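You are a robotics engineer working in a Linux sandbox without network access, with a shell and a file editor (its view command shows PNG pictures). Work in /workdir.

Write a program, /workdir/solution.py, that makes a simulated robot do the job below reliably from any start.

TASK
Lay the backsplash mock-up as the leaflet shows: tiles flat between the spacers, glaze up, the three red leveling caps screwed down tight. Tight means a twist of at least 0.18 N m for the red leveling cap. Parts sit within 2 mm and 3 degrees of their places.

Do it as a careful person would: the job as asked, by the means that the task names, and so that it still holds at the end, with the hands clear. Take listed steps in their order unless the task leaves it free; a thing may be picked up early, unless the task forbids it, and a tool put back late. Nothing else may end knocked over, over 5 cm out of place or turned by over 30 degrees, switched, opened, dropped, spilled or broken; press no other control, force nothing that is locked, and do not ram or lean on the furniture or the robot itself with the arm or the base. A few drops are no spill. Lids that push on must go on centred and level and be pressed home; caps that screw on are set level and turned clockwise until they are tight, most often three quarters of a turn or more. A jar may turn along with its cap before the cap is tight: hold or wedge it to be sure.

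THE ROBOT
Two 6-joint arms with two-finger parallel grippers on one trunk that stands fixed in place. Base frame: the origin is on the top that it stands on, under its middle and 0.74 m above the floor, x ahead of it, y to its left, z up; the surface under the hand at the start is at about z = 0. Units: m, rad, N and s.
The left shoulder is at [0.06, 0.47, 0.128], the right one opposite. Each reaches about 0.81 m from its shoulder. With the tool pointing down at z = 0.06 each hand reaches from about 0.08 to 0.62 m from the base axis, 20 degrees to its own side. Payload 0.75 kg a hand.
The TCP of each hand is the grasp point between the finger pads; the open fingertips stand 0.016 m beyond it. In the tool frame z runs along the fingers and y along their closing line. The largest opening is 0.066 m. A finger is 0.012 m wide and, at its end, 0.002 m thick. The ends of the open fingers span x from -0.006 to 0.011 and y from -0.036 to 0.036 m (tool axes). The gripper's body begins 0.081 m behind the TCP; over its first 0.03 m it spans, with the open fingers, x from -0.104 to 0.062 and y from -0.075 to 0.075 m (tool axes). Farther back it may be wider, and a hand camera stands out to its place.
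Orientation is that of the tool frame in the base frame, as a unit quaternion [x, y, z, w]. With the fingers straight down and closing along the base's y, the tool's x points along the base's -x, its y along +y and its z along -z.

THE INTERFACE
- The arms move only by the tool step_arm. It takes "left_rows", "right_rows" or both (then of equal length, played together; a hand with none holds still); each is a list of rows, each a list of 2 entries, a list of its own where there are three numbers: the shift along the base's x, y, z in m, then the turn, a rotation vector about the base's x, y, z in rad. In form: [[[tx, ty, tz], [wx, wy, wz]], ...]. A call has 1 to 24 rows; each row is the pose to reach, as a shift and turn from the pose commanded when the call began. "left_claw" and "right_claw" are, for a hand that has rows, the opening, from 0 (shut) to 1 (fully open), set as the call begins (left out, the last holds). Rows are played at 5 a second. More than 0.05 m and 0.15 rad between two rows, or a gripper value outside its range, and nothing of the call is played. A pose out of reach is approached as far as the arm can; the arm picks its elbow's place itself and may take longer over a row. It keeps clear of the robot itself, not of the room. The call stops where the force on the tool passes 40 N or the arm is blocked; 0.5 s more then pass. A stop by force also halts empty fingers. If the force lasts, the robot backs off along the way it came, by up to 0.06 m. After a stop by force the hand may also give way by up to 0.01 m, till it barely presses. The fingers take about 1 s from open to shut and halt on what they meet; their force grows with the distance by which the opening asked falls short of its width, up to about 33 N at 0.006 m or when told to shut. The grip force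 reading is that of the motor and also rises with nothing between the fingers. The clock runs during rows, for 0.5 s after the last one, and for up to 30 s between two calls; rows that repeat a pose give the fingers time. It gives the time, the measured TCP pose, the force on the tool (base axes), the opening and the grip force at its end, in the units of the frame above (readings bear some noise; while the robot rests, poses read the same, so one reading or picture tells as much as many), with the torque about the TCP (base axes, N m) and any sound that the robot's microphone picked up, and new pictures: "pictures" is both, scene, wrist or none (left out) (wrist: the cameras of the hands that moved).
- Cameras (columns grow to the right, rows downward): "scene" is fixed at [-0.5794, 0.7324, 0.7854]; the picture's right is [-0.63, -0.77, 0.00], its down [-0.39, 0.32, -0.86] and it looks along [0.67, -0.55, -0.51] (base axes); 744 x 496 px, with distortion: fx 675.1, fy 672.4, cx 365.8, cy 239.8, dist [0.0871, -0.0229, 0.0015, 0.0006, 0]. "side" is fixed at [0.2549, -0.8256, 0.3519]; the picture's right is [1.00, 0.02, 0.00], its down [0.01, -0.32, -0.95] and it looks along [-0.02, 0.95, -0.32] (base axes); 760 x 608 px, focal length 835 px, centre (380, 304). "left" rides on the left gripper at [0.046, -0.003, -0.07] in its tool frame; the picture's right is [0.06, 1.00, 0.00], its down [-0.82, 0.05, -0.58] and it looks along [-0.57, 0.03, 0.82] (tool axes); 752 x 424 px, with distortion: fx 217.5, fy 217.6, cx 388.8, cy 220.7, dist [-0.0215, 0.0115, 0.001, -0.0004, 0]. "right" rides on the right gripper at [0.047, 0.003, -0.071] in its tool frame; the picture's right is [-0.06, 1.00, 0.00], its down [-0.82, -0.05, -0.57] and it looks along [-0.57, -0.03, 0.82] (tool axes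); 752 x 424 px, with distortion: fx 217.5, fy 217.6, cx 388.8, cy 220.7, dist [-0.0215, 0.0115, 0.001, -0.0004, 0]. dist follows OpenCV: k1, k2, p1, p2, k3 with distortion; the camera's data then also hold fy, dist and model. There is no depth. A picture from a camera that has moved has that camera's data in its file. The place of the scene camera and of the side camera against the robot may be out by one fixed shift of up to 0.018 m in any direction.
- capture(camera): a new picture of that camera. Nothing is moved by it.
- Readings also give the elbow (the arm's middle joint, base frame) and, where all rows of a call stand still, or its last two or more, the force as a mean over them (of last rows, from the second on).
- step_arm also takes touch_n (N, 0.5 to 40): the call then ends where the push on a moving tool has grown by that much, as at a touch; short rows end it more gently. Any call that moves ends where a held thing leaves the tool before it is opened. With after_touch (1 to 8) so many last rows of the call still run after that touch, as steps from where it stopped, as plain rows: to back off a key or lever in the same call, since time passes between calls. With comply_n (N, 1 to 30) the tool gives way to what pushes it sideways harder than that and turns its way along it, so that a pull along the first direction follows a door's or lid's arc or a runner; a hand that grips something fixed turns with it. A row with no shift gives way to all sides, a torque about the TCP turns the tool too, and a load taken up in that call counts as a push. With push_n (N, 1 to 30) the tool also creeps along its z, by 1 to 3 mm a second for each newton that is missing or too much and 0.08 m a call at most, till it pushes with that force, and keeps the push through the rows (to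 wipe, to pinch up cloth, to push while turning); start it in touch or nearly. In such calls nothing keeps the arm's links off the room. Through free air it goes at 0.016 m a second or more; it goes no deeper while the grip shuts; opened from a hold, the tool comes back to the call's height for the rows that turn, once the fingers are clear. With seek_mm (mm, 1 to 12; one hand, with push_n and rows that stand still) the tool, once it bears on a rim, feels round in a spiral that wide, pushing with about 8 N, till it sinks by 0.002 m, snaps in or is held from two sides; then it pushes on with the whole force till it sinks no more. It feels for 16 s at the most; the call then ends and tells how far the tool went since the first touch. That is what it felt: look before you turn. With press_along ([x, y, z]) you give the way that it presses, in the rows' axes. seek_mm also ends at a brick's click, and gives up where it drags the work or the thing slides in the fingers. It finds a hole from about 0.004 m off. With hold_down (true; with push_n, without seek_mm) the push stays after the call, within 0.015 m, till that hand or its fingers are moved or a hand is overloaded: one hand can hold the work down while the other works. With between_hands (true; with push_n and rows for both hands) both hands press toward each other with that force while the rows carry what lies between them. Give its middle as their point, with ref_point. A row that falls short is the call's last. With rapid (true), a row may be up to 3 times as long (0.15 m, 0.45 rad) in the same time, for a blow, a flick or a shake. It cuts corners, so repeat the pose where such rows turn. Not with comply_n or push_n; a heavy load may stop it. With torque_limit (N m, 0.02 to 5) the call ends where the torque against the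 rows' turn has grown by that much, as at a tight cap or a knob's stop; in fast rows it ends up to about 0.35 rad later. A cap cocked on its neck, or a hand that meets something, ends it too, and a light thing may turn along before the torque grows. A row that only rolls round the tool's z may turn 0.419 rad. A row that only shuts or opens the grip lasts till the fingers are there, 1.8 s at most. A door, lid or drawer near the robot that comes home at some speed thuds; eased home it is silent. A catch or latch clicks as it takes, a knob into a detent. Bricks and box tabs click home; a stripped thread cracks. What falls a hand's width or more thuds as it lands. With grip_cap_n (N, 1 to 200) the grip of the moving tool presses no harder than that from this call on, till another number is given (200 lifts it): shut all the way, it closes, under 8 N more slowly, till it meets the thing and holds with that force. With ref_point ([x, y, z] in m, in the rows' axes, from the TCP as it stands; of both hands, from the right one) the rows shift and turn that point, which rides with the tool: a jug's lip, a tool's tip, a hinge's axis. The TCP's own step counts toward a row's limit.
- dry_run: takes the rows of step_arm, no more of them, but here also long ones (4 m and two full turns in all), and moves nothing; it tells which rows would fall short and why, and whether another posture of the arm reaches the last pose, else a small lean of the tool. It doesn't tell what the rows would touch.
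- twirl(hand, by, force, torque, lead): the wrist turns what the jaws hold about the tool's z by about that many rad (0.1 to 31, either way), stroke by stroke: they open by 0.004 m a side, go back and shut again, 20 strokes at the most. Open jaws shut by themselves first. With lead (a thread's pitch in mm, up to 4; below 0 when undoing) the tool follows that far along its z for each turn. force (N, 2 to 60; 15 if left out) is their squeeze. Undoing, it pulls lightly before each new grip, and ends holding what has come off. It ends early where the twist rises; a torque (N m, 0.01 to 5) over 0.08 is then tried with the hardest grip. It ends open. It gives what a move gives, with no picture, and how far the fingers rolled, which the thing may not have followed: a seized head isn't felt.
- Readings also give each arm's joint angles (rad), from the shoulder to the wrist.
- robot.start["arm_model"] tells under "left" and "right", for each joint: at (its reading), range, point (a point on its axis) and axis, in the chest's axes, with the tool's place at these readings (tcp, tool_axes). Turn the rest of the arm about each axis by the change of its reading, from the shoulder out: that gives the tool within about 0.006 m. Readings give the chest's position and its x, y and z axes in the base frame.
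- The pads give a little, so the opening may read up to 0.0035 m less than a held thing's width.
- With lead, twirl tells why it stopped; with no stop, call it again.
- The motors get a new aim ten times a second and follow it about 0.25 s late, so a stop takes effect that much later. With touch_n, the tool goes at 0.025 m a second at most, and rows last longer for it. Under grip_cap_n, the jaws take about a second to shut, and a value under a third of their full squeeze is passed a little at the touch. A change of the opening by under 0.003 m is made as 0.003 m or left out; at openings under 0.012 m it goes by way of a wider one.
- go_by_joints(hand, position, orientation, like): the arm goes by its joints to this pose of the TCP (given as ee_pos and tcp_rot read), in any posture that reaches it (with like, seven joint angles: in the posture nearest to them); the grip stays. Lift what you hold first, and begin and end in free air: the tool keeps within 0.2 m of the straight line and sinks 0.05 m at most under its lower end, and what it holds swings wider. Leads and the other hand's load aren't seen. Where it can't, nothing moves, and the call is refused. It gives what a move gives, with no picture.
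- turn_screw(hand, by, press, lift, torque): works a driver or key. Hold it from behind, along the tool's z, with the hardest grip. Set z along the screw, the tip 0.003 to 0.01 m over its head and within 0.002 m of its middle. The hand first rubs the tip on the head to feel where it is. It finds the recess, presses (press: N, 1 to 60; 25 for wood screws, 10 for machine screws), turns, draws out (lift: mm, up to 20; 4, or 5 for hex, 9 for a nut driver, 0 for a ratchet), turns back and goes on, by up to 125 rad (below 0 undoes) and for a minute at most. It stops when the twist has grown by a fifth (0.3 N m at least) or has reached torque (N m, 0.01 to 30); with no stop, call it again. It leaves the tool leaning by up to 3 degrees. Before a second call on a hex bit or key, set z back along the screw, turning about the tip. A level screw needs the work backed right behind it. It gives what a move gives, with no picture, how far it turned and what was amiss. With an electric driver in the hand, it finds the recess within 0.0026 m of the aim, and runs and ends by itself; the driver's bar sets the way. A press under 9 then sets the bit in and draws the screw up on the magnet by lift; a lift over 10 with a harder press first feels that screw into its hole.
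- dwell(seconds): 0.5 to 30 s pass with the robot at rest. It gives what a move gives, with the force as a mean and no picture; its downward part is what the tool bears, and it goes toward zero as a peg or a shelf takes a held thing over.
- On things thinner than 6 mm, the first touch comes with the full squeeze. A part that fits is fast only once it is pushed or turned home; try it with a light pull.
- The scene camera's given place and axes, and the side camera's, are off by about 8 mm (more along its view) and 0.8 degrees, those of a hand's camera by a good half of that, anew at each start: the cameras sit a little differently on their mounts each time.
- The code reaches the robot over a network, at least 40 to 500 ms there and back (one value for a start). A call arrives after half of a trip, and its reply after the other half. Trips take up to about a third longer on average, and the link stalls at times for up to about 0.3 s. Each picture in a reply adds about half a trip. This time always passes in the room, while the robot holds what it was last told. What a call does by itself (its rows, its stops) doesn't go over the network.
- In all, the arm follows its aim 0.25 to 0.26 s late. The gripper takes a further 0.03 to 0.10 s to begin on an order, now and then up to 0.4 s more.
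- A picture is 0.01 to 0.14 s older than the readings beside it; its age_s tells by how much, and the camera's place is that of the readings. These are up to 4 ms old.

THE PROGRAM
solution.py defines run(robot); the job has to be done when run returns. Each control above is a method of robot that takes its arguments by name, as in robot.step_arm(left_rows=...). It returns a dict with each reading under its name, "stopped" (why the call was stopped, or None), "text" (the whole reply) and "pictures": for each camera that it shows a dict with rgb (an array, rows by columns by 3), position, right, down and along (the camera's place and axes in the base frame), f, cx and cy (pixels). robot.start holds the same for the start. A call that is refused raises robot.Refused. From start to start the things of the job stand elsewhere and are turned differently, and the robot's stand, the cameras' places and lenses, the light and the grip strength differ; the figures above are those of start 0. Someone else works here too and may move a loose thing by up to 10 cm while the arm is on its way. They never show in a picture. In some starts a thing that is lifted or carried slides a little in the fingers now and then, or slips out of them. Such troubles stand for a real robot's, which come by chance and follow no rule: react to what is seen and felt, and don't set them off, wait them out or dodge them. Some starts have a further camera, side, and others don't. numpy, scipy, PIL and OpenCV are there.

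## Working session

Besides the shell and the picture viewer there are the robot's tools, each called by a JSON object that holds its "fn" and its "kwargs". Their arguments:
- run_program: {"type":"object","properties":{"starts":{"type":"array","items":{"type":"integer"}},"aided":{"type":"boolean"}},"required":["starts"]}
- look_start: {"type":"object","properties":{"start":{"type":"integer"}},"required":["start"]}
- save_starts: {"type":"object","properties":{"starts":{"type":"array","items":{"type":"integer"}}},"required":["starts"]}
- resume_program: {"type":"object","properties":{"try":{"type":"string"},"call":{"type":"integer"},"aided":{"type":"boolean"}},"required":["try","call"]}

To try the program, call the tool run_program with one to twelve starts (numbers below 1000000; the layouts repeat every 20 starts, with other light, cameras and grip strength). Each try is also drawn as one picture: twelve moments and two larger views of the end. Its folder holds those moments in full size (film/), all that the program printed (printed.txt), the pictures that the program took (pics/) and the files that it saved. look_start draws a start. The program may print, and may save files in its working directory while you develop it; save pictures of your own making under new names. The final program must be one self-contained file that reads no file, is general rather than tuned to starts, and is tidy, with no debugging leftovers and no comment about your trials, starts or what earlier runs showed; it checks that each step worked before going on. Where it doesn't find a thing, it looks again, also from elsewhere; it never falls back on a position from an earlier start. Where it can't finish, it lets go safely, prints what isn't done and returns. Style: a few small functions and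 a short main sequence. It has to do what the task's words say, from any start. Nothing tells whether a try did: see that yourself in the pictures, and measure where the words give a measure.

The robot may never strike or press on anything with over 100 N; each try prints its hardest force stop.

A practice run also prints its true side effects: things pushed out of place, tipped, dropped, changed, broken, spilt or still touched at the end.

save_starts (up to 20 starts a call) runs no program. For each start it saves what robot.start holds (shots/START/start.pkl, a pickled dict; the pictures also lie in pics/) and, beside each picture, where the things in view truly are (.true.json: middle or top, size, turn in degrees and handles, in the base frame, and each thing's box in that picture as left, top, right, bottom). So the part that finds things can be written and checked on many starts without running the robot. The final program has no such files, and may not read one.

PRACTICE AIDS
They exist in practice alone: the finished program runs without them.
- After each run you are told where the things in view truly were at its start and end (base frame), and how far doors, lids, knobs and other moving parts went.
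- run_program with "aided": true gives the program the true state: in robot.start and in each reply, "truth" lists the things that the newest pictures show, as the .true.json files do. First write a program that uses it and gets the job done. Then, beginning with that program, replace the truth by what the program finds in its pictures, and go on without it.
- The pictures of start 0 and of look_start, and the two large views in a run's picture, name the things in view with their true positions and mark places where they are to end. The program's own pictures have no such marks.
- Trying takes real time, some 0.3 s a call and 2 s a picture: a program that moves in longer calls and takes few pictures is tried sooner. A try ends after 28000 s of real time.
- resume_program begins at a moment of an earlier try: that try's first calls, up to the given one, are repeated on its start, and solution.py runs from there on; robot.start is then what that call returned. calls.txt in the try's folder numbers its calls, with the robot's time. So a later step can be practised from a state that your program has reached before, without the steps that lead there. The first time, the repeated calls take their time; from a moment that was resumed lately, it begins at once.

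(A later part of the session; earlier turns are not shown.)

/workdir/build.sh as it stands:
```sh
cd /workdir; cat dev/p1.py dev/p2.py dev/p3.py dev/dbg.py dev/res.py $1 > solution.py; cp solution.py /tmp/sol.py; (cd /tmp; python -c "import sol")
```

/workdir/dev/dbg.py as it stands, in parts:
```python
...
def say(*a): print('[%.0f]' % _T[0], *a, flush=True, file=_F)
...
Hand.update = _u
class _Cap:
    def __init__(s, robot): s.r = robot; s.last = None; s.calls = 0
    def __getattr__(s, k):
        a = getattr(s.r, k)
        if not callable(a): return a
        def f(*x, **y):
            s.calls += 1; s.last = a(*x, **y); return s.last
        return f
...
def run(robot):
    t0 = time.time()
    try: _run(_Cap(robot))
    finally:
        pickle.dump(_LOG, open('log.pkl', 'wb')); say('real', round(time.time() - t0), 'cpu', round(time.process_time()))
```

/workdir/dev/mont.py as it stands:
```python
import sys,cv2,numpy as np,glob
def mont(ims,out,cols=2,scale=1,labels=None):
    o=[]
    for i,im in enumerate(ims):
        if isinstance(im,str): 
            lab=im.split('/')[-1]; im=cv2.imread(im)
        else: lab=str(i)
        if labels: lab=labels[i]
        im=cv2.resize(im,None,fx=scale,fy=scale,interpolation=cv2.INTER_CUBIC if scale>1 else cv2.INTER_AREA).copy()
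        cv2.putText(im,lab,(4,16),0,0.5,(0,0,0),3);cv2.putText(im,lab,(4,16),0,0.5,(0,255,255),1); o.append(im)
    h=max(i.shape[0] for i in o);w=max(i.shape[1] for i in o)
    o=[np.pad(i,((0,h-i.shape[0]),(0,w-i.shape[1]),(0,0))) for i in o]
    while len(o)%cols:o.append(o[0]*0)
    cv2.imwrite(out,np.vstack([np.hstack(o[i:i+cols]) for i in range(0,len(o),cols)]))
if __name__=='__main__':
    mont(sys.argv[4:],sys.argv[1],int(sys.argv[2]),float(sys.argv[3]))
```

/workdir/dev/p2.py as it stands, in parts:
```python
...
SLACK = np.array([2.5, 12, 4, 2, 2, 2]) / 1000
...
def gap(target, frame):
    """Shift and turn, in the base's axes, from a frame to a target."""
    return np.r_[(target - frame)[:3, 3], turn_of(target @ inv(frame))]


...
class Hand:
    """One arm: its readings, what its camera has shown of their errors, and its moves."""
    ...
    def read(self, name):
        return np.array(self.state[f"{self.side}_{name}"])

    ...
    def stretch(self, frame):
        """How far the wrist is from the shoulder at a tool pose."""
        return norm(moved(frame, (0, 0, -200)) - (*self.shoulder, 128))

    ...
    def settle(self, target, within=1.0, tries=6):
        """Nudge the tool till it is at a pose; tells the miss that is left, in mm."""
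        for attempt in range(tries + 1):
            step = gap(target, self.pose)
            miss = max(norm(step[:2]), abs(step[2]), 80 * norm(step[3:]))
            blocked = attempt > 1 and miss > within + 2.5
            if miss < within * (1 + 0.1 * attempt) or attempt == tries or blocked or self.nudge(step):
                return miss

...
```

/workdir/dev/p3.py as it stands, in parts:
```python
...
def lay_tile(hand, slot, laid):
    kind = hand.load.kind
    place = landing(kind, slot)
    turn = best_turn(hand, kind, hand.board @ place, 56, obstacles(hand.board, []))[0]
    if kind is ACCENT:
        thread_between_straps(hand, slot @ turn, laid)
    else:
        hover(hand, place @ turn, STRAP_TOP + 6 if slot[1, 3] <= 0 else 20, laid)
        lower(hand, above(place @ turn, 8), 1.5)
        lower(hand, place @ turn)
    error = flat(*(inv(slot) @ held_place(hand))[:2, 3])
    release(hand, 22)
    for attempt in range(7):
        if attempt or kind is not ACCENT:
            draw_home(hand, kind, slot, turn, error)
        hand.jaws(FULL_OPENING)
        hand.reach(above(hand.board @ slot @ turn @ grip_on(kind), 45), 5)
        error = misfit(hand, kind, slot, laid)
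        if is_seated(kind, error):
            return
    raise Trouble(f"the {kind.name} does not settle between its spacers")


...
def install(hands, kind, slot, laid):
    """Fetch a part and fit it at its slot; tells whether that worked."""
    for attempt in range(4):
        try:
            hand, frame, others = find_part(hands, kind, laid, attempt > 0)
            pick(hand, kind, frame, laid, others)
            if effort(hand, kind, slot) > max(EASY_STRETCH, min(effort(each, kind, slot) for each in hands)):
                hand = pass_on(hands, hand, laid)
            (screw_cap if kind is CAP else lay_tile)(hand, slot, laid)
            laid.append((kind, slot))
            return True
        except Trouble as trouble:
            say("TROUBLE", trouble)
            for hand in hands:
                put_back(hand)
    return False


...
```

```bash
cd /workdir/runs; cat > /workdir/dev/k.sh <<'E'
#!/bin/sh
# key lines of a run
grep -v ' #\| hold \|SNAP\|  truth\| miss ' /workdir/runs/$1/say.txt | sed 's/\([0-9]\.[0-9][0-9]\)[0-9]*/\1/g' | cut -c1-130
E
chmod +x /workdir/dev/k.sh; /workdir/dev/k.sh 015_start4 | head -120
```

```text
[19] ===== white tile [51.0 51.0] [593.1 525.2]
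[24] pick left white tile 0.71
[44] relay [  0.0 -64.0  15.0   0.0   0.0   0.0]
[56] lower 0.42 [  0.2 -64.1  15.9  -0.1   0.3  -0.0]
[71] pick right white tile 2.22
[95] lower 1.02 [  53.5   54.4   22.9   -0.2   -0.2 -179.8]
[96] lower 0.77 [  54.7   54.3   15.8    0.2   -0.1 -179.8]
[112] dragged [-19.2   6.1   1.6] from [-8.3  1.3]
[115] dragged [-14.9  -5.1   1.6] from [-8.3  1.3]
[120] misfit [ 1.0 -0.0  0.5  0.1  0.3 -0.1]
[120] ===== white tile [-51.0  51.0] [507.0 604.8]
[127] pick left white tile 0.88
[162] lower 1.40 [-52.9  55.0  24.5   0.3  -0.3   0.0]
[169] lower 1.09 [-54.1  53.0  15.7  -0.0   0.2   0.2]
[183] dragged [18.8  4.2  3.6] from [ 8.9 -0.0]
[186] dragged [14.4 -5.8  4.0] from [ 8.9 -0.0]
[192] misfit [-2.0 -0.2  2.3  0.4  7.3  0.6]
[204] dragged [20.3  1.2  1.4] from [ 6.9 -0.0]
[210] misfit [-0.5  0.4  1.1 -0.7  0.7 -0.3]
[210] ===== green accent tile [0.0 0.0] [535.1 537.3]
[216] pick left green accent tile 1.23
[251] lower 0.86 [ 4.5 -2.7 48.3  0.1  0.2  6.2]
[254] lower 0.84 [ 5.7 -2.4 35.2 -0.1 -0.2  5.8]
[255] thread [ 3.5 -0.9 33.5  0.1  0.4  2.5]
[256] thread [ 3.7  0.9 34.6  0.0  0.3 -0.6]
[258] slid [ 1.7  1.5 20.4 -0.1  0.1 -0.7]
[264] misfit [-0.2 -0.2  0.1 -0.1  0.9  0.2]
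[264] ===== green half tile [-76.5   0.0] [486.9 624.7]
[271] pick right green half tile 2.13
[295] relay [  0.0 -64.0  15.0   0.0   0.0   0.0]
[311] lower 0.27 [  0.0 -64.0  15.6  -0.1   0.1  90.1]
[324] pick left green half tile 5.78
[356] lower 0.73 [-83.4  -2.0  25.8  -0.0   0.0   0.0]
[361] lower 1.48 [-82.0  -2.1  18.6   0.0  -0.2   0.0]
[375] dragged [-0.7  6.3  3.9] from [-1.5  0.9]
[378] dragged [12.6  6.6  1.1] from [-1.5  0.9]
[383] misfit [ 0.1 -0.0  0.3 -1.4  1.5 -0.2]
[383] ===== green half tile [76.5  0.0] [622.0 496.3]
[390] pick right green half tile 1.13
[423] lower 1.35 [ 83.0  -2.4  27.9   0.1   0.0 179.8]
[424] lower 0.66 [  83.0   -2.1   17.8   -0.3    0.1 -180.0]
[438] dragged [-3.8  8.5  4.9] from [2.5 0.9]
[441] dragged [-14.4  11.5   2.8] from [2.5 0.9]
[446] misfit [ 3.5 -0.2  2.0  0.5 -6.0 -0.5]
[458] dragged [-9.8  3.0  1.8] from [2.1 0.1]
[464] misfit [ 0.2 -0.2 -0.2 -0.8  1.1 -0.4]
[464] ===== white tile [ 51.0 -51.0] [558.7 470.9]
[471] pick left white tile 1.11
[500] lower 9.76 [ 52.4 -54.8  16.4  -0.4   1.0  -0.0]
[500] TROUBLE the white tile does not get down to its place
[524] pick left white tile 10.42
[537] TROUBLE the fingers do not get down beside the white tile
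[547] pick left white tile 126.44
[564] TROUBLE the white tile is not in the fingers
[576] pick left white tile 10.78
[592] TROUBLE the fingers do not get down beside the white tile
[597] real 820 cpu 20
```

```bash
cd /workdir/runs; awk -F'[][]' '$2>=464 && $2<=526' 015_start4/say.txt | cut -c1-150; grep -n "" 015_start4/calls.txt | sed -n '1,3p;325,345p' | cut -c1-260
```

```text
[464]  #51 c312 board [316.8  -1.3  30.1   0.0   0.0 -89.6] d [-0.1 -0.2  0.1 -0.0  0.0  0.0] h485 0.78
[464]  #51 c312 green half tile [317.1 -78.0  39.8   1.1   0.8 -90.0] d [ 0.2 -0.2 -0.2 -0.8  1.1 -0.4] h107 0.87
[464]  #51 c312 green half tile [317.0 -78.0  39.7   0.2  -1.0 -90.0] d [ 0.2 -0.4 -4.3  1.0  0.2 -0.4] h98 0.80
[464]    truth white field tile [51.0 50.4  5.0] 0.0 0 [0.03, 0.04] board [0.31, 0.003, 0.032] -89.0
[464]    truth white field tile [-51.0  51.1   5.0] 0.0 0 [0.03, 0.04] board [0.31, 0.003, 0.032] -89.0
[464]    truth green accent tile [-0.9  0.3  5.0] 0.0 0 [0.03, 0.04] board [0.31, 0.003, 0.032] -89.0
[464]    truth green half tile [-76.9   0.6   5.0] 89.9 0 [0.03, 0.04] board [0.31, 0.003, 0.032] -89.0
[464]    truth green half tile [77.1 -1.1  5.0] 0.0 0 [0.03, 0.04] board [0.31, 0.003, 0.032] -89.0
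[464] misfit [ 0.2 -0.2 -0.2 -0.8  1.1 -0.4]
[464] ===== white tile [ 51.0 -51.0] [558.7 470.9]
[464] SNAP 312
[471]  #52 c316 white tile [267.2 371.1  26.6   0.2   0.2  95.5] d [ 1.3  1.9  2.6  0.2 -0.2  0.5] h192 1.00
[471]  #52 c316 white tile [431.8 386.9  23.8  -1.8  -0.4  93.9] d [ 3.2  1.4 -0.2 -0.8  1.6 18.9] h148 1.00
[471]  #52 c316 white tile [343.0 373.6  36.3   0.3   0.4   5.5] d [-3.6 -2.8 12.3  0.3  0.3 -4.5] h119 0.72
[471] pick left white tile 1.1164239327683125
[476]  #53 c319 white tile [274.0 371.2  26.0  -1.9   0.4 -84.2] d [ 0.6  6.7 -0.6 -0.4 -2.1  0.4] h192 1.00
[480]  #54 c322 white tile [274.2 369.3  26.4  -0.2   0.2 -83.9] d [1.9 0.0 0.3 0.3 1.7 0.3] h192 1.00
[484] miss 0.8003898757202058 [-0.7 -0.4  0.3]
[487]  #55 c328 white tile [270.6 370.1  38.2   0.2   0.2 -83.2] d [-0.9  0.5 -0.0  0.5  0.2  0.6] h172 0.93
[487] hold [-0.5 -0.2  0.4  0.4 -0.3  0.7] 47.300000000000004
[494]  #56 c331 white tile [274.4 -49.7  97.1  -1.2  -0.7 -85.3] d [-0.1 -0.0 -0.1  0.1 -0.2 -0.2] h142 0.77
[494] hold [-0.7 -0.2  0.2  0.5 -0.1  0.6] 47.300000000000004
[494]  #56 c331 board [314.7  12.7  30.1   0.0   0.4 -85.4] d [-4.0 -6.2  0.1 -0.4  0.1 -0.4] h266 0.91
[496]  #57 c333 white tile [265.8 -44.5  78.0   0.4  -0.3 -85.5] d [-0.1 -0.0  0.2  0.2  0.1  0.2] h146 0.80
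[496] hold [-0.8 -0.1  0.4  0.7 -0.2  0.8] 47.300000000000004
[496]  #57 c333 board [315.0  13.6  30.2   0.1  -0.2 -85.3] d [-1.0 -0.0  0.2  0.2  0.1  0.1] h244 0.92
[500] lower 9.765387078185903 [ 52.4 -54.8  16.4  -0.4   1.0  -0.0]
[500] TROUBLE the white tile does not get down to its place
[524]  #58 c348 white tile [267.1 -36.6  52.9   0.2   0.1  94.5] d [-3.6 -0.9  6.9  0.1 -0.2 -0.5] h155 0.81
[524]  #58 c348 white tile [259.5  59.8  53.6  -0.5   1.6  94.2] d [ 5.1 -1.7  7.6  1.6  0.3 -0.8] h162 0.85
[524] pick left white tile 10.426296433718848
1:1 1.8 s step_arm
2:2 3.5 s step_arm
3:3 5.3 s step_arm
325:325 483.7 s step_arm
326:326 485.5 s step_arm
327:327 486.8 s step_arm
328:328 487.1 s capture
329:329 489.2 s step_arm
330:330 493.7 s step_arm
331:331 494.0 s capture
332:332 496.0 s step_arm
333:333 496.3 s capture
334:334 498.3 s step_arm
335:335 499.5 s step_arm
336:336 501.2 s step_arm
337:337 505.7 s step_arm
338:338 507.1 s step_arm
339:339 509.6 s step_arm
340:340 510.9 s step_arm
341:341 512.6 s step_arm
342:342 514.0 s step_arm
343:343 515.5 s step_arm
344:344 517.1 s step_arm
345:345 518.6 s step_arm
```

```bash
cd /workdir/runs; /workdir/dev/k.sh 015_start1 | head -24;  /workdir/dev/k.sh 015_start2 | head -100
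```

```text
[19] ===== white tile [51.0 51.0] [612.6 551.2]
[23] pick left white tile 0.96
[45] relay [ 16.0 -64.0  15.0   0.0   0.0   0.0]
[60] lower 1.01 [ 15.2 -63.8  14.6  -0.3   0.2  -0.0]
[78] pick right white tile 14.29
[88] TROUBLE the fingers do not get down beside the white tile
[100] pick left white tile 4.54
[123] relay [ 16.0 -64.0  15.0   0.0   0.0   0.0]
[133] lower 1.19 [ 15.6 -63.5  14.5  -0.0  -0.0  -0.1]
[149] pick right white tile 14.19
[155] TROUBLE the white tile is not where it was seen
[168] pick left white tile 4.85
[188] relay [ 16.0 -64.0  15.0   0.0   0.0   0.0]
[195] lower 1.07 [ 16.1 -64.7  14.6  -0.0  -0.0  -0.1]
[212] pick right white tile 14.22
[216] TROUBLE the white tile is not where it was seen
[228] pick left white tile 4.60
[251] relay [ 16.0 -64.0  15.0   0.0   0.0   0.0]
[259] lower 0.80 [ 16.3 -64.7  16.0  -0.2  -0.2   0.1]
[275] pick right white tile 14.19
[280] TROUBLE the white tile is not where it was seen
[285] real 368 cpu 10
[17] ===== white tile [-51.0  51.0] [620.0 518.4]
[20] pick left white tile 0.73
[39] relay [88.0 16.0 15.0  0.0  0.0  0.0]
[49] lower 4.84 [  88.5   15.2   20.6    0.6    0.1 -179.8]
[49] TROUBLE the white tile does not get down to its place
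[80] pick left white tile 0.74
[96] relay [88.0 16.0 15.0  0.0  0.0  0.0]
[111] lower 2.19 [  88.7   16.7   17.9    0.2   -0.1 -180.0]
[123] pick right white tile 1.34
[139] lower 1.58 [ -55.1   54.2   22.5   -0.0    0.1 -179.8]
[140] lower 1.07 [ -53.6   55.0   15.3    0.3    0.0 -179.8]
[152] dragged [14.3  5.4  5.0] from [9.4 2.0]
[155] dragged [12.6 -7.8  3.3] from [9.4 2.0]
[160] misfit [ 0.2  2.3  3.7  4.5 -0.3  0.4]
[170] dragged [ -4.3 -10.2   2.0] from [0.3 2.2]
[174] misfit [-0.2 -0.4  1.1 -1.9  0.2  0.2]
[174] ===== white tile [51.0 51.0] [569.1 476.3]
[179] pick left white tile 0.90
[205] lower 0.60 [  53.7   53.9   24.7    0.2    0.2 -179.9]
[207] lower 0.89 [ 54.8  53.8  15.6   0.4   0.1 180.0]
[218] dragged [-14.8   3.3   3.4] from [-8.2  0.8]
[221] dragged [-13.1  -7.1   4.5] from [-8.2  0.8]
[226] misfit [ 0.6  2.5  3.1  5.6 -0.4 -0.1]
[238] dragged [-16.9   5.9   3.9] from [-11.2   2.9]
[241] dragged [-14.6  -7.2   3.7] from [-11.2   2.9]
[247] misfit [ 0.4 -0.3  0.0  0.1  0.5  0.1]
[247] ===== green accent tile [0.0 0.0] [549.2 539.0]
[251] pick left green accent tile 1.25
[278] lower 4.33 [   4.7   -3.1   43.6   -0.4   -0.2 -174.1]
[278] TROUBLE the green accent tile does not get down to its place
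[307] pick left green accent tile 1.24
[333] lower 0.74 [   5.7   -2.1   48.7   -0.1   -0.0 -174.2]
[335] lower 1.14 [   6.0   -1.6   35.9    0.1    0.0 -173.8]
[336] thread [   6.1   -2.3   33.3   -0.7   -0.4 -177.8]
[337] thread [  5.5  -0.1  33.6  -0.3  -0.4 179.3]
[339] slid [ -0.9   0.1  23.8   0.1  -0.3 179.3]
[344] misfit [-0.1  0.3 -0.3  0.2 -0.7  0.1]
[344] ===== green half tile [-76.5   0.0] [601.0 580.1]
[349] pick right green half tile 1.17
[379] lower 1.33 [-83.8  -3.4  27.8  -0.1   0.2  -0.3]
[380] lower 0.79 [-83.1  -1.8  18.0   0.2  -0.1   0.4]
[391] dragged [-1.0  9.5  6.6] from [-2.6  1.2]
[394] dragged [ 8.3 10.4  4.6] from [-2.6  1.2]
[398] misfit [-1.8  0.3  2.1  2.4  4.9  1.6]
[409] dragged [ -3.8 -12.1   4.7] from [ 0.0 -1.6]
[411] dragged [ 8.4 -8.3  6.1] from [ 0.0 -1.6]
[417] misfit [-1.1  0.4  1.9 -0.5  6.6  2.0]
[427] dragged [9.3 0.6 2.6] from [0.0 0.3]
[431] misfit [-0.2  0.3  0.4  1.3 -0.9  0.7]
[431] ===== green half tile [76.5  0.0] [533.0 526.3]
[441] pick right green half tile 0.97
[467] lower 4.22 [ 84.6  -0.2  22.3   0.6  -0.3 -89.9]
[467] TROUBLE the green half tile does not get down to its place
[494] pick left green half tile 146.11
[511] TROUBLE the fingers do not get down beside the green half tile
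[529] pick left green half tile 146.05
[546] TROUBLE the fingers do not get down beside the green half tile
[569] pick right green half tile 0.98
[593] lower 0.45 [ 83.2  -2.4  26.1  -0.0  -0.1 -90.3]
[594] lower 0.81 [ 82.7  -2.8  18.5  -0.0  -0.1 -90.0]
[606] dragged [1.9 8.6 4.0] from [2.2 0.2]
[609] dragged [-7.5  4.3  3.0] from [2.2 0.2]
[613] misfit [ 3.3  0.0  3.1  2.2 -6.4 -0.1]
[623] dragged [ -1.1 -11.0   3.8] from [ 2.1 -2.0]
[626] dragged [-8.5 -8.7  2.7] from [ 2.1 -2.0]
[630] misfit [ 0.1  0.1  0.3  0.9 -2.7 -0.1]
[630] ===== white tile [-51.0 -51.0] [536.4 612.6]
[637] pick left white tile 1.13
[670] lower 2.21 [-56.2 -53.9  28.6   0.2   0.1   0.5]
[672] lower 8.30 [-57.4 -53.5  26.6   0.7   0.7  -0.5]
[672] TROUBLE the white tile does not get down to its place
[703] pick left white tile 1.14
[731] lower 1.22 [-54.3 -52.7  27.0   0.3   0.2   0.2]
[733] lower 6.71 [-56.0 -52.1  25.0   0.9   0.6  -0.0]
[733] TROUBLE the white tile does not get down to its place
[763] pick left white tile 1.14
[791] lower 1.66 [-55.0 -52.3  26.9   0.8   0.3   0.4]
[793] lower 7.17 [-55.4 -52.4  25.4   0.8   0.6   0.3]
[793] TROUBLE the white tile does not get down to its place
[822] pick left white tile 1.17
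[849] lower 1.67 [-53.4 -52.6  28.0   0.2   0.3  -0.0]
[851] lower 6.57 [-56.8 -52.1  24.7   0.9   0.8   0.2]
[851] TROUBLE the white tile does not get down to its place
[867] real 1263 cpu 38
```

```bash
cd /workdir; python - <<'E'
s=open('dev/dbg.py').read()
s=s.replace("class _Cap:","""_M = open('moves.txt', 'w'); _play = Hand.play; _MV = []
def _p(self, rows, opening=None, **o):
    b = self.reading; j = self.read('joint angles'); lag = self.lag.copy(); r = _play(self, rows, opening, **o); last = np.array(rows[-1], float); g = gap(self.reading, b)
    k = np.array([1, 1, 1, 57.3, 57.3, 57.3])
    _MV.append(dict(call=self.robot.calls, side=self.side, rows=np.array(rows), o=o, before=b, after=self.reading, j0=j, j1=self.read('joint angles'), lag0=lag, lag1=self.lag.copy(), f=self.read('contact_force'), m=self.read('moment'), text=self.state['text'] if o else ''))
    print('[%.0f] c%d' % (_T[0], self.robot.calls), self.side[0], 'n%d' % len(rows), 'cmd', last * k, 'got', g * k, 'lag', np.round(self.lag / SLACK, 1), 'F', self.read('contact_force'), 'st%.0f' % self.stretch(self.reading), opening or '', o or '', r or '', file=_M, flush=True)
    return r
Hand.play = _p
class _Cap:""")
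s=s.replace("pickle.dump(_LOG, open('log.pkl', 'wb'));","pickle.dump(_LOG, open('log.pkl', 'wb')); pickle.dump(_MV, open('moves.pkl', 'wb'));")
open('dev/dbg.py','w').write(s)
s=open('dev/p2.py').read()
s=s.replace("""        for attempt in range(tries + 1):
            step = gap(target, self.pose)
            miss = max(norm(step[:2]), abs(step[2]), 80 * norm(step[3:]))
            blocked = attempt > 1 and miss > within + 2.5
""","""        step = np.zeros(6)
        for attempt in range(tries + 1):
            last, step = step, gap(target, self.pose)
            miss = max(norm(step[:2]), abs(step[2]), 80 * norm(step[3:]))
            blocked = attempt > 1 and miss > within + 2.5 and step[:3] @ last[:3] > 0.6 * last[:3] @ last[:3]
""")
open('dev/p2.py','w').write(s)
s=open('dev/p3.py').read()
s=s.replace("for attempt in range(4):\n        try:","for attempt in range(1):\n        try:").replace("for attempt in range(7):","for attempt in range(4):")
open('dev/p3.py','w').write(s)
E
sh build.sh; python dev/mont.py /tmp/m.png 2 0.8 runs/015_start1/dbg/00[9].jpg runs/015_start1/dbg/01[01].jpg runs/015_start1/dbg/02[0-1].jpg; awk -F'[][]' '$2>=60 && $2<=90 || $2>=145 && $2<=156' runs/015_start1/say.txt | cut -c1-150
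```

```text
[60] lower 1.0125717937975907 [ 15.2 -63.8  14.6  -0.3   0.2  -0.0]
[78]  #9 c55 board [334.3  21.6  29.9   0.3  -0.2 -87.6] d [-1.1  4.1 -0.1  0.2  0.3  0.1] h354 0.85
[78] pick right white tile 14.299398059931196
[79]  #10 c57 white tile [272.0   3.7  45.1  -1.0   0.3 -87.3] d [-1.1  1.3  0.1 -0.4 -1.0  0.3] h188 0.98
[84]  #11 c61 white tile [272.5   4.5  45.1  -1.5   0.1 -87.1] d [-0.8  0.6  0.1  0.3 -0.5  0.2] h162 0.85
[88] miss 4.59662507723381 [0.7 1.8 4.6]
[88] TROUBLE the fingers do not get down beside the white tile
[149]  #18 c108 board [334.1  20.5  30.1  -0.0   0.0 -87.6] d [ 0.7 -0.0  0.1 -0.0 -0.0  0.0] h376 0.86
[149] pick right white tile 14.193697399625936
[151]  #19 c110 white tile [272.9   3.4  44.7  -1.2  -0.2 -87.5] d [-1.4  2.1 -0.3  0.1 -1.2  0.2] h186 0.97
[155]  #20 c114 white tile [272.9   3.6  45.0  -1.6  -0.1 -87.3] d [-0.3  0.0  0.2 -0.0 -0.4  0.1] h158 0.83
[155] TROUBLE the white tile is not where it was seen
```

View /tmp/m.png

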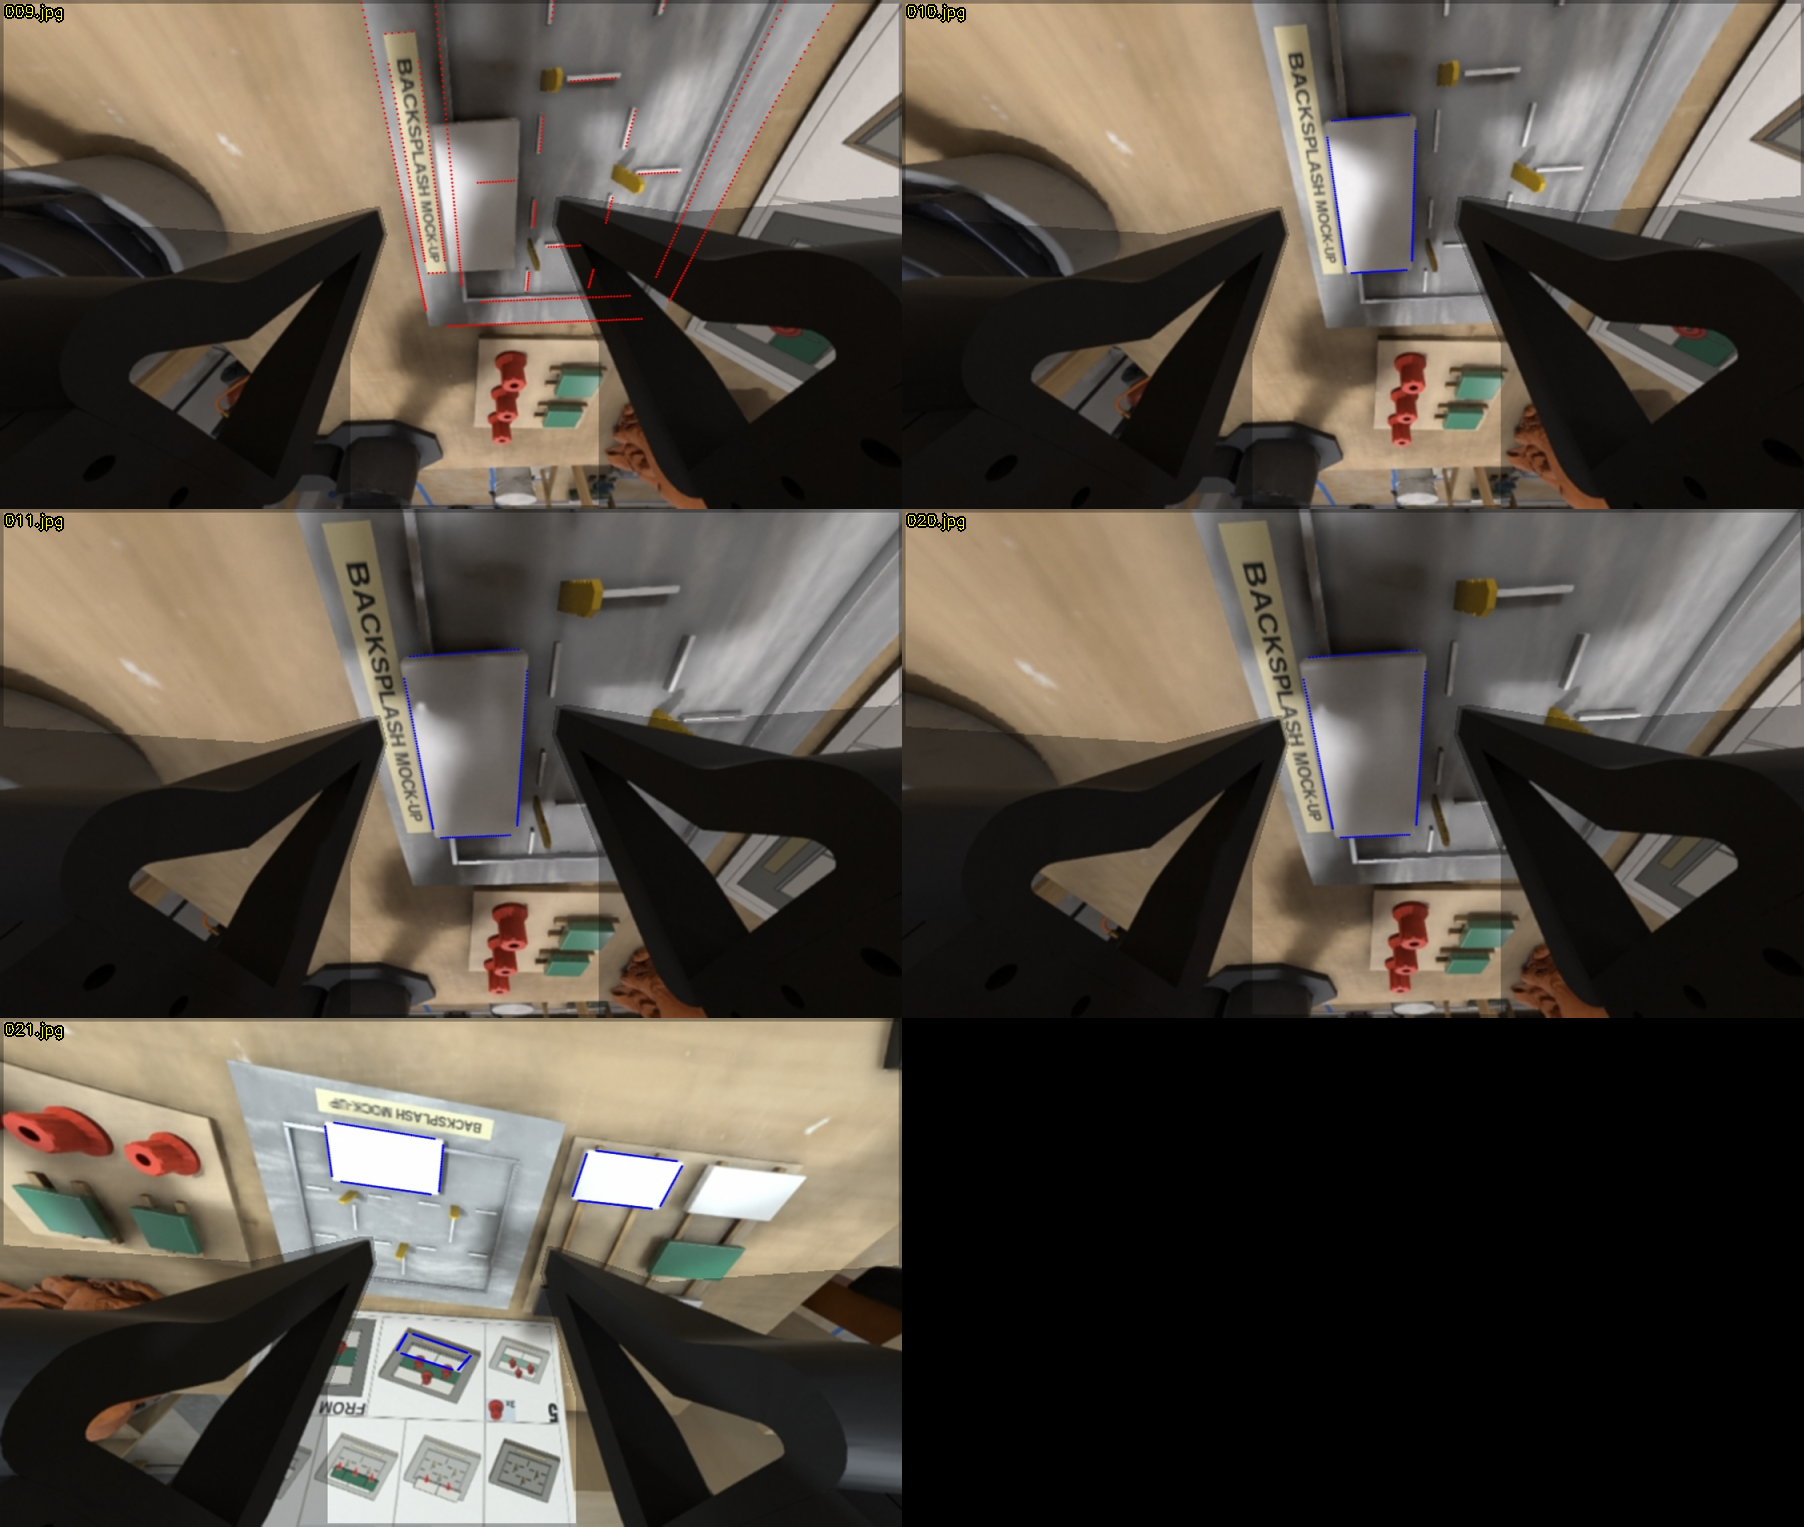

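{"fn": "run_program", "kwargs": {"starts": [0,1,4]}}

```text
start 0: the program ran to its end; ended at 853 s after 599 calls; force stops 1, the hardest at 40 N; side effects: none; picture: runs/016_start0/film.png
truly, at the start (base frame, m): tile backer board middle [0.29, 0.007, 0.032], turned -94.0 degrees; white field tile middle [0.226, 0.373, 0.021], turned -92.0 degrees; white field tile middle [0.222, 0.241, 0.021], turned -92.0 degrees; white field tile middle [0.303, 0.238, 0.021], turned -92.0 degrees; white field tile middle [0.39, 0.367, 0.021], turned -92.0 degrees; green accent tile middle [0.308, 0.37, 0.021], turned -92.0 degrees; green half tile middle [0.337, -0.251, 0.021], turned 140.0 degrees; green half tile middle [0.341, -0.326, 0.021], turned -96.0 degrees; red leveling cap middle [0.269, -0.203, 0.026], turned -96.0 degrees; red leveling cap middle [0.261, -0.274, 0.026], turned -96.0 degrees; red leveling cap middle [0.253, -0.346, 0.026], turned -96.0 degrees; black accent tile middle [0.385, 0.235, 0.021], turned -92.0 degrees; small tile carrier middle [0.306, -0.279, 0.008], turned -96.0 degrees; wide tile carrier middle [0.306, 0.304, 0.008], turned -92.0 degrees; tile leaflet middle [0.56, -0.038, 0.133], turned -86.0 degrees; orange crew t-shirt middle [0.507, -0.418, 0.044], its own corners (two of the hem, then the upper outer ends) [[0.413, -0.425, 0.003], [0.517, -0.399, 0.002], [0.426, -0.546, 0.012], [0.438, -0.358, 0.001]], the middle of its top edge [0.617, -0.449, 0.005], 12% lying open
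truly, at the end (base frame, m): tile backer board middle [0.288, 0.003, 0.032], turned -93.0 degrees; white field tile middle [0.245, 0.057, 0.035], turned -93.0 degrees; white field tile middle [0.347, 0.051, 0.035], turned -93.0 degrees; white field tile middle [0.34, -0.051, 0.035], turned -93.0 degrees; white field tile middle [0.239, -0.045, 0.035], turned -93.0 degrees; green accent tile middle [0.293, 0.003, 0.035], turned -93.0 degrees; green half tile middle [0.298, 0.08, 0.035], turned -3.0 degrees; green half tile middle [0.288, -0.073, 0.035], turned -3.0 degrees; red leveling cap middle [0.27, 0.055, 0.056], turned 14.0 degrees; red leveling cap middle [0.318, 0.002, 0.056], turned 71.0 degrees; red leveling cap middle [0.264, -0.046, 0.056], turned 40.0 degrees; wide tile carrier middle [0.305, 0.303, 0.008], turned -92.0 degrees; black accent tile middle [0.385, 0.235, 0.021], turned -92.0 degrees; small tile carrier middle [0.306, -0.279, 0.008], turned -96.0 degrees; orange crew t-shirt middle [0.507, -0.418, 0.044], its own corners (two of the hem, then the upper outer ends) [[0.413, -0.425, 0.003], [0.517, -0.399, 0.002], [0.426, -0.546, 0.012], [0.438, -0.358, 0.001]], the middle of its top edge [0.617, -0.449, 0.005], 12% lying open; tile leaflet middle [0.56, -0.038, 0.133], turned -86.0 degrees

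start 1: the program ran to its end; ended at 78 s after 55 calls; force stops 0; side effects: none; picture: runs/016_start1/film.png
truly, at the start (base frame, m): tile backer board middle [0.329, 0.011, 0.032], turned -93.0 degrees; white field tile middle [0.268, 0.366, 0.021], turned -90.0 degrees; white field tile middle [0.268, 0.234, 0.021], turned -90.0 degrees; white field tile middle [0.35, 0.234, 0.021], turned -90.0 degrees; white field tile middle [0.432, 0.366, 0.021], turned -90.0 degrees; green accent tile middle [0.35, 0.366, 0.021], turned -90.0 degrees; green half tile middle [0.374, -0.253, 0.021], turned -97.0 degrees; green half tile middle [0.364, -0.339, 0.021], turned -97.0 degrees; red leveling cap middle [0.293, -0.215, 0.026], turned -97.0 degrees; red leveling cap middle [0.284, -0.286, 0.026], turned -97.0 degrees; red leveling cap middle [0.276, -0.357, 0.026], turned -97.0 degrees; black accent tile middle [0.432, 0.234, 0.021], turned -90.0 degrees; wide tile carrier middle [0.35, 0.3, 0.008], turned -90.0 degrees; tile leaflet middle [0.583, 0.024, 0.133], turned -90.0 degrees; small tile carrier middle [0.329, -0.291, 0.008], turned -97.0 degrees; orange crew t-shirt middle [0.557, -0.418, 0.044], its own corners (two of the hem, then the upper outer ends) [[0.463, -0.425, 0.003], [0.567, -0.399, 0.002], [0.476, -0.546, 0.012], [0.488, -0.358, 0.001]], the middle of its top edge [0.667, -0.449, 0.005], 12% lying open
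truly, at the end (base frame, m): tile backer board middle [0.329, 0.011, 0.032], turned -93.0 degrees; white field tile middle [0.268, 0.366, 0.021], turned -90.0 degrees; white field tile middle [0.268, 0.234, 0.021], turned -90.0 degrees; white field tile middle [0.35, 0.233, 0.021], turned -89.0 degrees; white field tile middle [0.432, 0.366, 0.021], turned -90.0 degrees; green accent tile middle [0.35, 0.366, 0.021], turned -90.0 degrees; green half tile middle [0.374, -0.253, 0.021], turned -97.0 degrees; green half tile middle [0.364, -0.339, 0.021], turned -97.0 degrees; red leveling cap middle [0.293, -0.215, 0.026], turned -97.0 degrees; red leveling cap middle [0.284, -0.286, 0.026], turned -97.0 degrees; red leveling cap middle [0.276, -0.357, 0.026], turned -97.0 degrees; wide tile carrier middle [0.35, 0.3, 0.008], turned -90.0 degrees; black accent tile middle [0.432, 0.234, 0.021], turned -90.0 degrees; small tile carrier middle [0.329, -0.291, 0.008], turned -97.0 degrees; tile leaflet middle [0.583, 0.024, 0.133], turned -90.0 degrees; orange crew t-shirt middle [0.557, -0.418, 0.044], its own corners (two of the hem, then the upper outer ends) [[0.463, -0.425, 0.003], [0.567, -0.399, 0.002], [0.476, -0.546, 0.012], [0.488, -0.358, 0.001]], the middle of its top edge [0.667, -0.449, 0.005], 12% lying open
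not done

start 4: the program ran to its end; ended at 110 s after 76 calls; force stops 0; side effects: none; picture: runs/016_start4/film.png
truly, at the start (base frame, m): tile backer board middle [0.31, 0.003, 0.032], turned -89.0 degrees; white field tile middle [0.274, 0.369, 0.021], turned -88.0 degrees; white field tile middle [0.277, 0.237, 0.021], turned -88.0 degrees; white field tile middle [0.359, 0.239, 0.021], turned -88.0 degrees; white field tile middle [0.437, 0.373, 0.021], turned -88.0 degrees; green accent tile middle [0.355, 0.371, 0.021], turned -88.0 degrees; green half tile middle [0.4, -0.236, 0.021], turned -113.0 degrees; green half tile middle [0.38, -0.323, 0.021], turned -90.0 degrees; red leveling cap middle [0.277, -0.212, 0.026], turned -153.0 degrees; red leveling cap middle [0.302, -0.292, 0.026], turned -47.0 degrees; red leveling cap middle [0.295, -0.352, 0.026], turned -90.0 degrees; black accent tile middle [0.441, 0.241, 0.021], turned -88.0 degrees; small tile carrier middle [0.34, -0.28, 0.008], turned -90.0 degrees; wide tile carrier middle [0.357, 0.305, 0.008], turned -88.0 degrees; tile leaflet middle [0.601, 0.049, 0.133], turned -91.0 degrees; orange crew t-shirt middle [0.557, -0.418, 0.044], its own corners (two of the hem, then the upper outer ends) [[0.463, -0.425, 0.003], [0.567, -0.399, 0.002], [0.476, -0.546, 0.012], [0.488, -0.358, 0.001]], the middle of its top edge [0.667, -0.449, 0.005], 12% lying open
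truly, at the end (base frame, m): tile backer board middle [0.31, 0.003, 0.032], turned -89.0 degrees; white field tile middle [0.274, 0.369, 0.021], turned -88.0 degrees; white field tile middle [0.25, 0.004, 0.04], turned -89.0 degrees; white field tile middle [0.359, 0.239, 0.021], turned -88.0 degrees; white field tile middle [0.437, 0.373, 0.021], turned -88.0 degrees; green accent tile middle [0.355, 0.371, 0.021], turned -88.0 degrees; green half tile middle [0.4, -0.236, 0.021], turned -113.0 degrees; green half tile middle [0.38, -0.323, 0.021], turned -90.0 degrees; red leveling cap middle [0.277, -0.212, 0.026], turned -153.0 degrees; red leveling cap middle [0.302, -0.292, 0.026], turned -47.0 degrees; red leveling cap middle [0.295, -0.352, 0.026], turned -90.0 degrees; wide tile carrier middle [0.357, 0.305, 0.008], turned -88.0 degrees; black accent tile middle [0.441, 0.241, 0.021], turned -88.0 degrees; small tile carrier middle [0.34, -0.28, 0.008], turned -90.0 degrees; tile leaflet middle [0.601, 0.049, 0.133], turned -91.0 degrees
not done
```

```bash
cd /workdir/runs; /workdir/dev/k.sh 016_start0 | tr -s ' ' | head -150
```

```text
[16] ===== white tile [51.0 51.0] [583.5 517.9]
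[20] pick left white tile 0.88
[48] lower 1.64 [52.9 55.1 22.4 -0.3 -0.0 -0.0]
[52] lower 0.74 [54.7 54.3 15.8 0.3 -0.1 -0.0]
[60] STOP left stopped in row 2 (left hand): the force on the tool passed its limit at 40 N (the readings are from after the stop)
[65] dragged [-16.7 0.8 6.9] from [-8.3 1.3]
[68] dragged [-18.1 -6.5 4.3] from [-8.3 1.3]
[74] misfit [-0.0 -0.2 -1.4 -0.5 -1.3 0.1]
[74] ===== white tile [-51.0 51.0] [507.8 605.3]
[80] pick left white tile 0.67
[104] lower 0.65 [-54.5 53.5 23.3 -0.1 0.4 -0.2]
[105] lower 0.20 [-54.2 54.0 15.9 0.1 -0.0 -0.1]
[119] dragged [20.5 3.3 1.8] from [8.8 1.0]
[122] dragged [16.0 -7.6 1.9] from [8.8 1.0]
[126] misfit [-0.2 -0.2 -0.9 -0.1 -1.1 -0.0]
[126] ===== green accent tile [0.0 0.0] [521.2 540.5]
[132] pick left green accent tile 1.30
[163] lower 1.40 [ 5.6 -2.4 49.4 0.0 0.0 6.1]
[165] lower 1.29 [ 5.7 -2.1 34.8 0.3 -0.3 5.9]
[166] thread [ 1.8 -2.4 32.4 -0.3 0.7 2.6]
[167] thread [ 4.1 0.3 35.7 -0.2 0.4 -0.7]
[168] slid [ 2.7 0.3 21.7 0.1 -0.1 -0.7]
[170] back [ 4.9 0.3 36.1 -0.5 0.3 -0.8]
[172] slid [ 3.5 0.1 21.2 -0.1 -0.1 -0.7]
[173] back [ 4.4 -0.0 35.1 -0.5 0.6 -0.9]
[175] slid [ 6.0 0.4 24.3 -0.1 -0.5 -0.9]
[180] misfit [ 5.9 -0.1 2.6 -0.0 -2.3 0.3]
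[191] dragged [-17.8 -4.0 2.2] from [-5.1 -0.1]
[196] misfit [ 0.5 -0.3 0.1 -0.2 0.9 -0.1]
[196] ===== green half tile [-76.5 0.0] [476.6 633.2]
[202] pick right green half tile 0.18
[216] relay [ 0.0 -64.0 15.0 0.0 0.0 0.0]
[228] lower 0.87 [ -0.3 -64.8 15.0 -0.0 -0.1 90.0]
[240] pick left green half tile 2.76
[265] lower 0.39 [-83.8 -2.3 26.3 -0.1 -0.2 0.1]
[266] lower 0.65 [-82.9 -2.5 17.8 -0.1 -0.1 0.1]
[278] dragged [-0.0 5.3 4.4] from [-2.4 0.5]
[281] dragged [11.8 7.8 1.7] from [-2.4 0.5]
[286] misfit [-0.2 -0.0 -0.0 -0.6 1.3 -0.4]
[286] ===== green half tile [76.5 0.0] [600.2 496.3]
[292] pick right green half tile 0.57
[316] lower 0.90 [ 82.9 -1.8 26.4 0.2 -0.1 -179.8]
[317] lower 0.28 [ 83.2 -2.5 18.2 0.1 -0.1 -179.8]
[329] dragged [1.1 4.4 4.4] from [2.7 0.5]
[332] dragged [-12.4 7.3 3.0] from [2.7 0.5]
[337] misfit [ 3.1 -0.1 2.1 1.0 -6.6 -0.4]
[347] dragged [-9.1 1.9 1.5] from [2.0 0.3]
[352] misfit [ 0.0 0.1 0.2 1.9 -0.9 -0.7]
[352] ===== white tile [ 51.0 -51.0] [541.6 475.3]
[358] pick left white tile 1.35
[387] lower 1.75 [ 52.3 -54.2 24.7 0.0 0.1 0.1]
[388] lower 0.48 [ 53.7 -53.9 18.1 0.2 -0.2 0.2]
[402] dragged [-18.3 -1.5 0.8] from [-9.3 -0.9]
[405] dragged [-14.6 2.8 0.9] from [-9.3 -0.9]
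[410] misfit [ 1.1 0.3 -1.6 0.0 -0.7 0.1]
[410] ===== white tile [-51.0 -51.0] [450.4 568.1]
[415] pick left white tile 1.15
[446] lower 0.38 [-54.3 -54.2 26.2 -0.0 0.2 -0.0]
[449] lower 0.40 [-54.0 -54.2 18.1 -0.0 0.0 -0.0]
[463] dragged [17.6 1.5 1.3] from [ 9.0 -1.2]
[466] dragged [17.3 2.5 1.6] from [ 9.0 -1.2]
[471] misfit [ 0.6 0.4 -1.1 -0.3 -0.7 0.1]
[471] ===== leveling cap [-51.0 -25.5] [490.1 602.2]
[478] pick right leveling cap 0.14
[494] relay [ 16.0 -64.0 43.0 0.0 0.0 0.0]
[503] lower 0.93 [ 15.9 -63.1 43.0 -0.0 0.3 150.2]
[515] pick left leveling cap 5.64
[547] lower 0.96 [ -50.1 -25.7 70.4 0.3 -0.0 -179.9]
[553] turned [ -2.0 -2.4 7.9 -0.3 -0.6 -119.3] twist 0.08 25.8
[559] misfit [-0.3 -0.5 6.8 0.4 0.3 0.0]
[569] turned [ 0.7 0.8 5.6 0.5 0.0 -119.0] twist 0.04 25.6
[574] misfit [-0.4 -0.4 4.4 0.3 0.4 0.0]
[584] turned [ -0.6 0.9 0.7 0.1 -0.0 -118.7] twist 0.06 25.6
[589] misfit [-0.3 -0.5 1.9 0.5 0.5 0.0]
[602] STOP left stopped in row 14 (left hand): the torque grew by the amount asked; the commanded pose is now the measured one
[602] turned [ -1.4 2.0 0.3 -0.2 0.3 -46.1] twist -0.31 25.8
[607] misfit [-0.4 -0.2 0.0 0.3 0.5 0.0]
[613] twist 0.30 26.4 roll 148.5
[614] twist 0.27 26.20 roll 147.5
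[615] twist 0.15 25.8 roll 144.5
[616] twist 0.24 25.8 roll 141.0
[617] twist 0.33 25.6 roll 139.1
[618] twist 0.38 25.6 roll 138.1
[618] turned [ -0.5 0.9 -0.1 0.6 -0.1 166.6] twist 0.38 25.6
[621] misfit [-0.5 -0.5 -0.4 0.7 0.5 0.0]
[621] ===== leveling cap [ 0.0 25.5] [554.2 576.4]
[627] pick right leveling cap 0.24
[657] lower 0.76 [ -0.4 24.9 70.8 -0.4 0.4 -54.7]
[663] turned [-0.5 -1.4 7.5 -0.4 -0.0 6.5] twist 0.02 25.6
[669] misfit [ 0.0 -0.2 7.4 -0.1 -0.0 0.0]
[678] turned [-1.2 -1.8 0.4 -0.0 -0.0 6.3] twist 0.05 25.6
[684] misfit [ 0.0 -0.3 4.8 -0.3 -0.1 0.0]
[695] turned [-1.2 -1.9 2.0 0.4 0.2 6.0] twist 0.07 25.6
[700] misfit [ 0.1 -0.4 2.1 -0.4 -0.1 0.0]
[713] STOP right stopped in row 10 (right hand): the torque grew by the amount asked; the commanded pose is now the measured one
[713] turned [ -0.5 -1.4 -0.5 0.1 0.0 102.7] twist -0.25 25.8
[718] misfit [ 0.0 -0.4 0.5 -0.6 -0.6 0.0]
[726] twist 0.41 26.4 roll 147.2
[726] turned [ -1.0 -2.1 5.3 0.2 0.3 -57.2] twist 0.41 26.4
[729] misfit [-0.1 -0.3 -0.1 -0.6 -0.2 0.0]
[729] ===== leveling cap [ 51.0 -25.5] [575.0 510.5]
[738] pick right leveling cap 0.04
[770] lower 0.88 [ 51.8 -25.8 70.2 0.0 -0.2 -51.4]
[776] turned [-0.1 -1.3 7.0 -0.9 0.1 9.5] twist 0.03 25.6
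[781] misfit [ 0.2 -0.1 7.2 0.1 -0.1 -0.0]
[792] turned [-0.1 -1.3 4.4 0.0 -0.1 9.1] twist 0.02 25.6
[797] misfit [ 0.2 -0.1 4.6 0.1 -0.1 0.0]
[807] turned [-0.2 -1.2 1.3 -0.3 -0.3 9.3] twist 0.03 25.8
[812] misfit [ 0.3 -0.4 1.8 0.1 -0.1 -0.0]
[828] STOP right stopped in row 15 (right hand): the torque grew by the amount asked; the commanded pose is now the measured one
[828] turned [-0.4 -1.9 -0.4 -0.2 -0.2 71.4] twist -0.23 25.8
[833] misfit [ 0.1 -0.2 0.3 -0.1 -0.3 0.0]
[840] twist 0.51 26.20 roll 148.9
[840] turned [ -0.5 -2.1 1.5 -0.2 0.0 -53.1] twist 0.51 26.20
[843] misfit [ 0.3 -0.4 -0.5 -0.3 0.1 -0.0]
[853] real 1345 cpu 29
```

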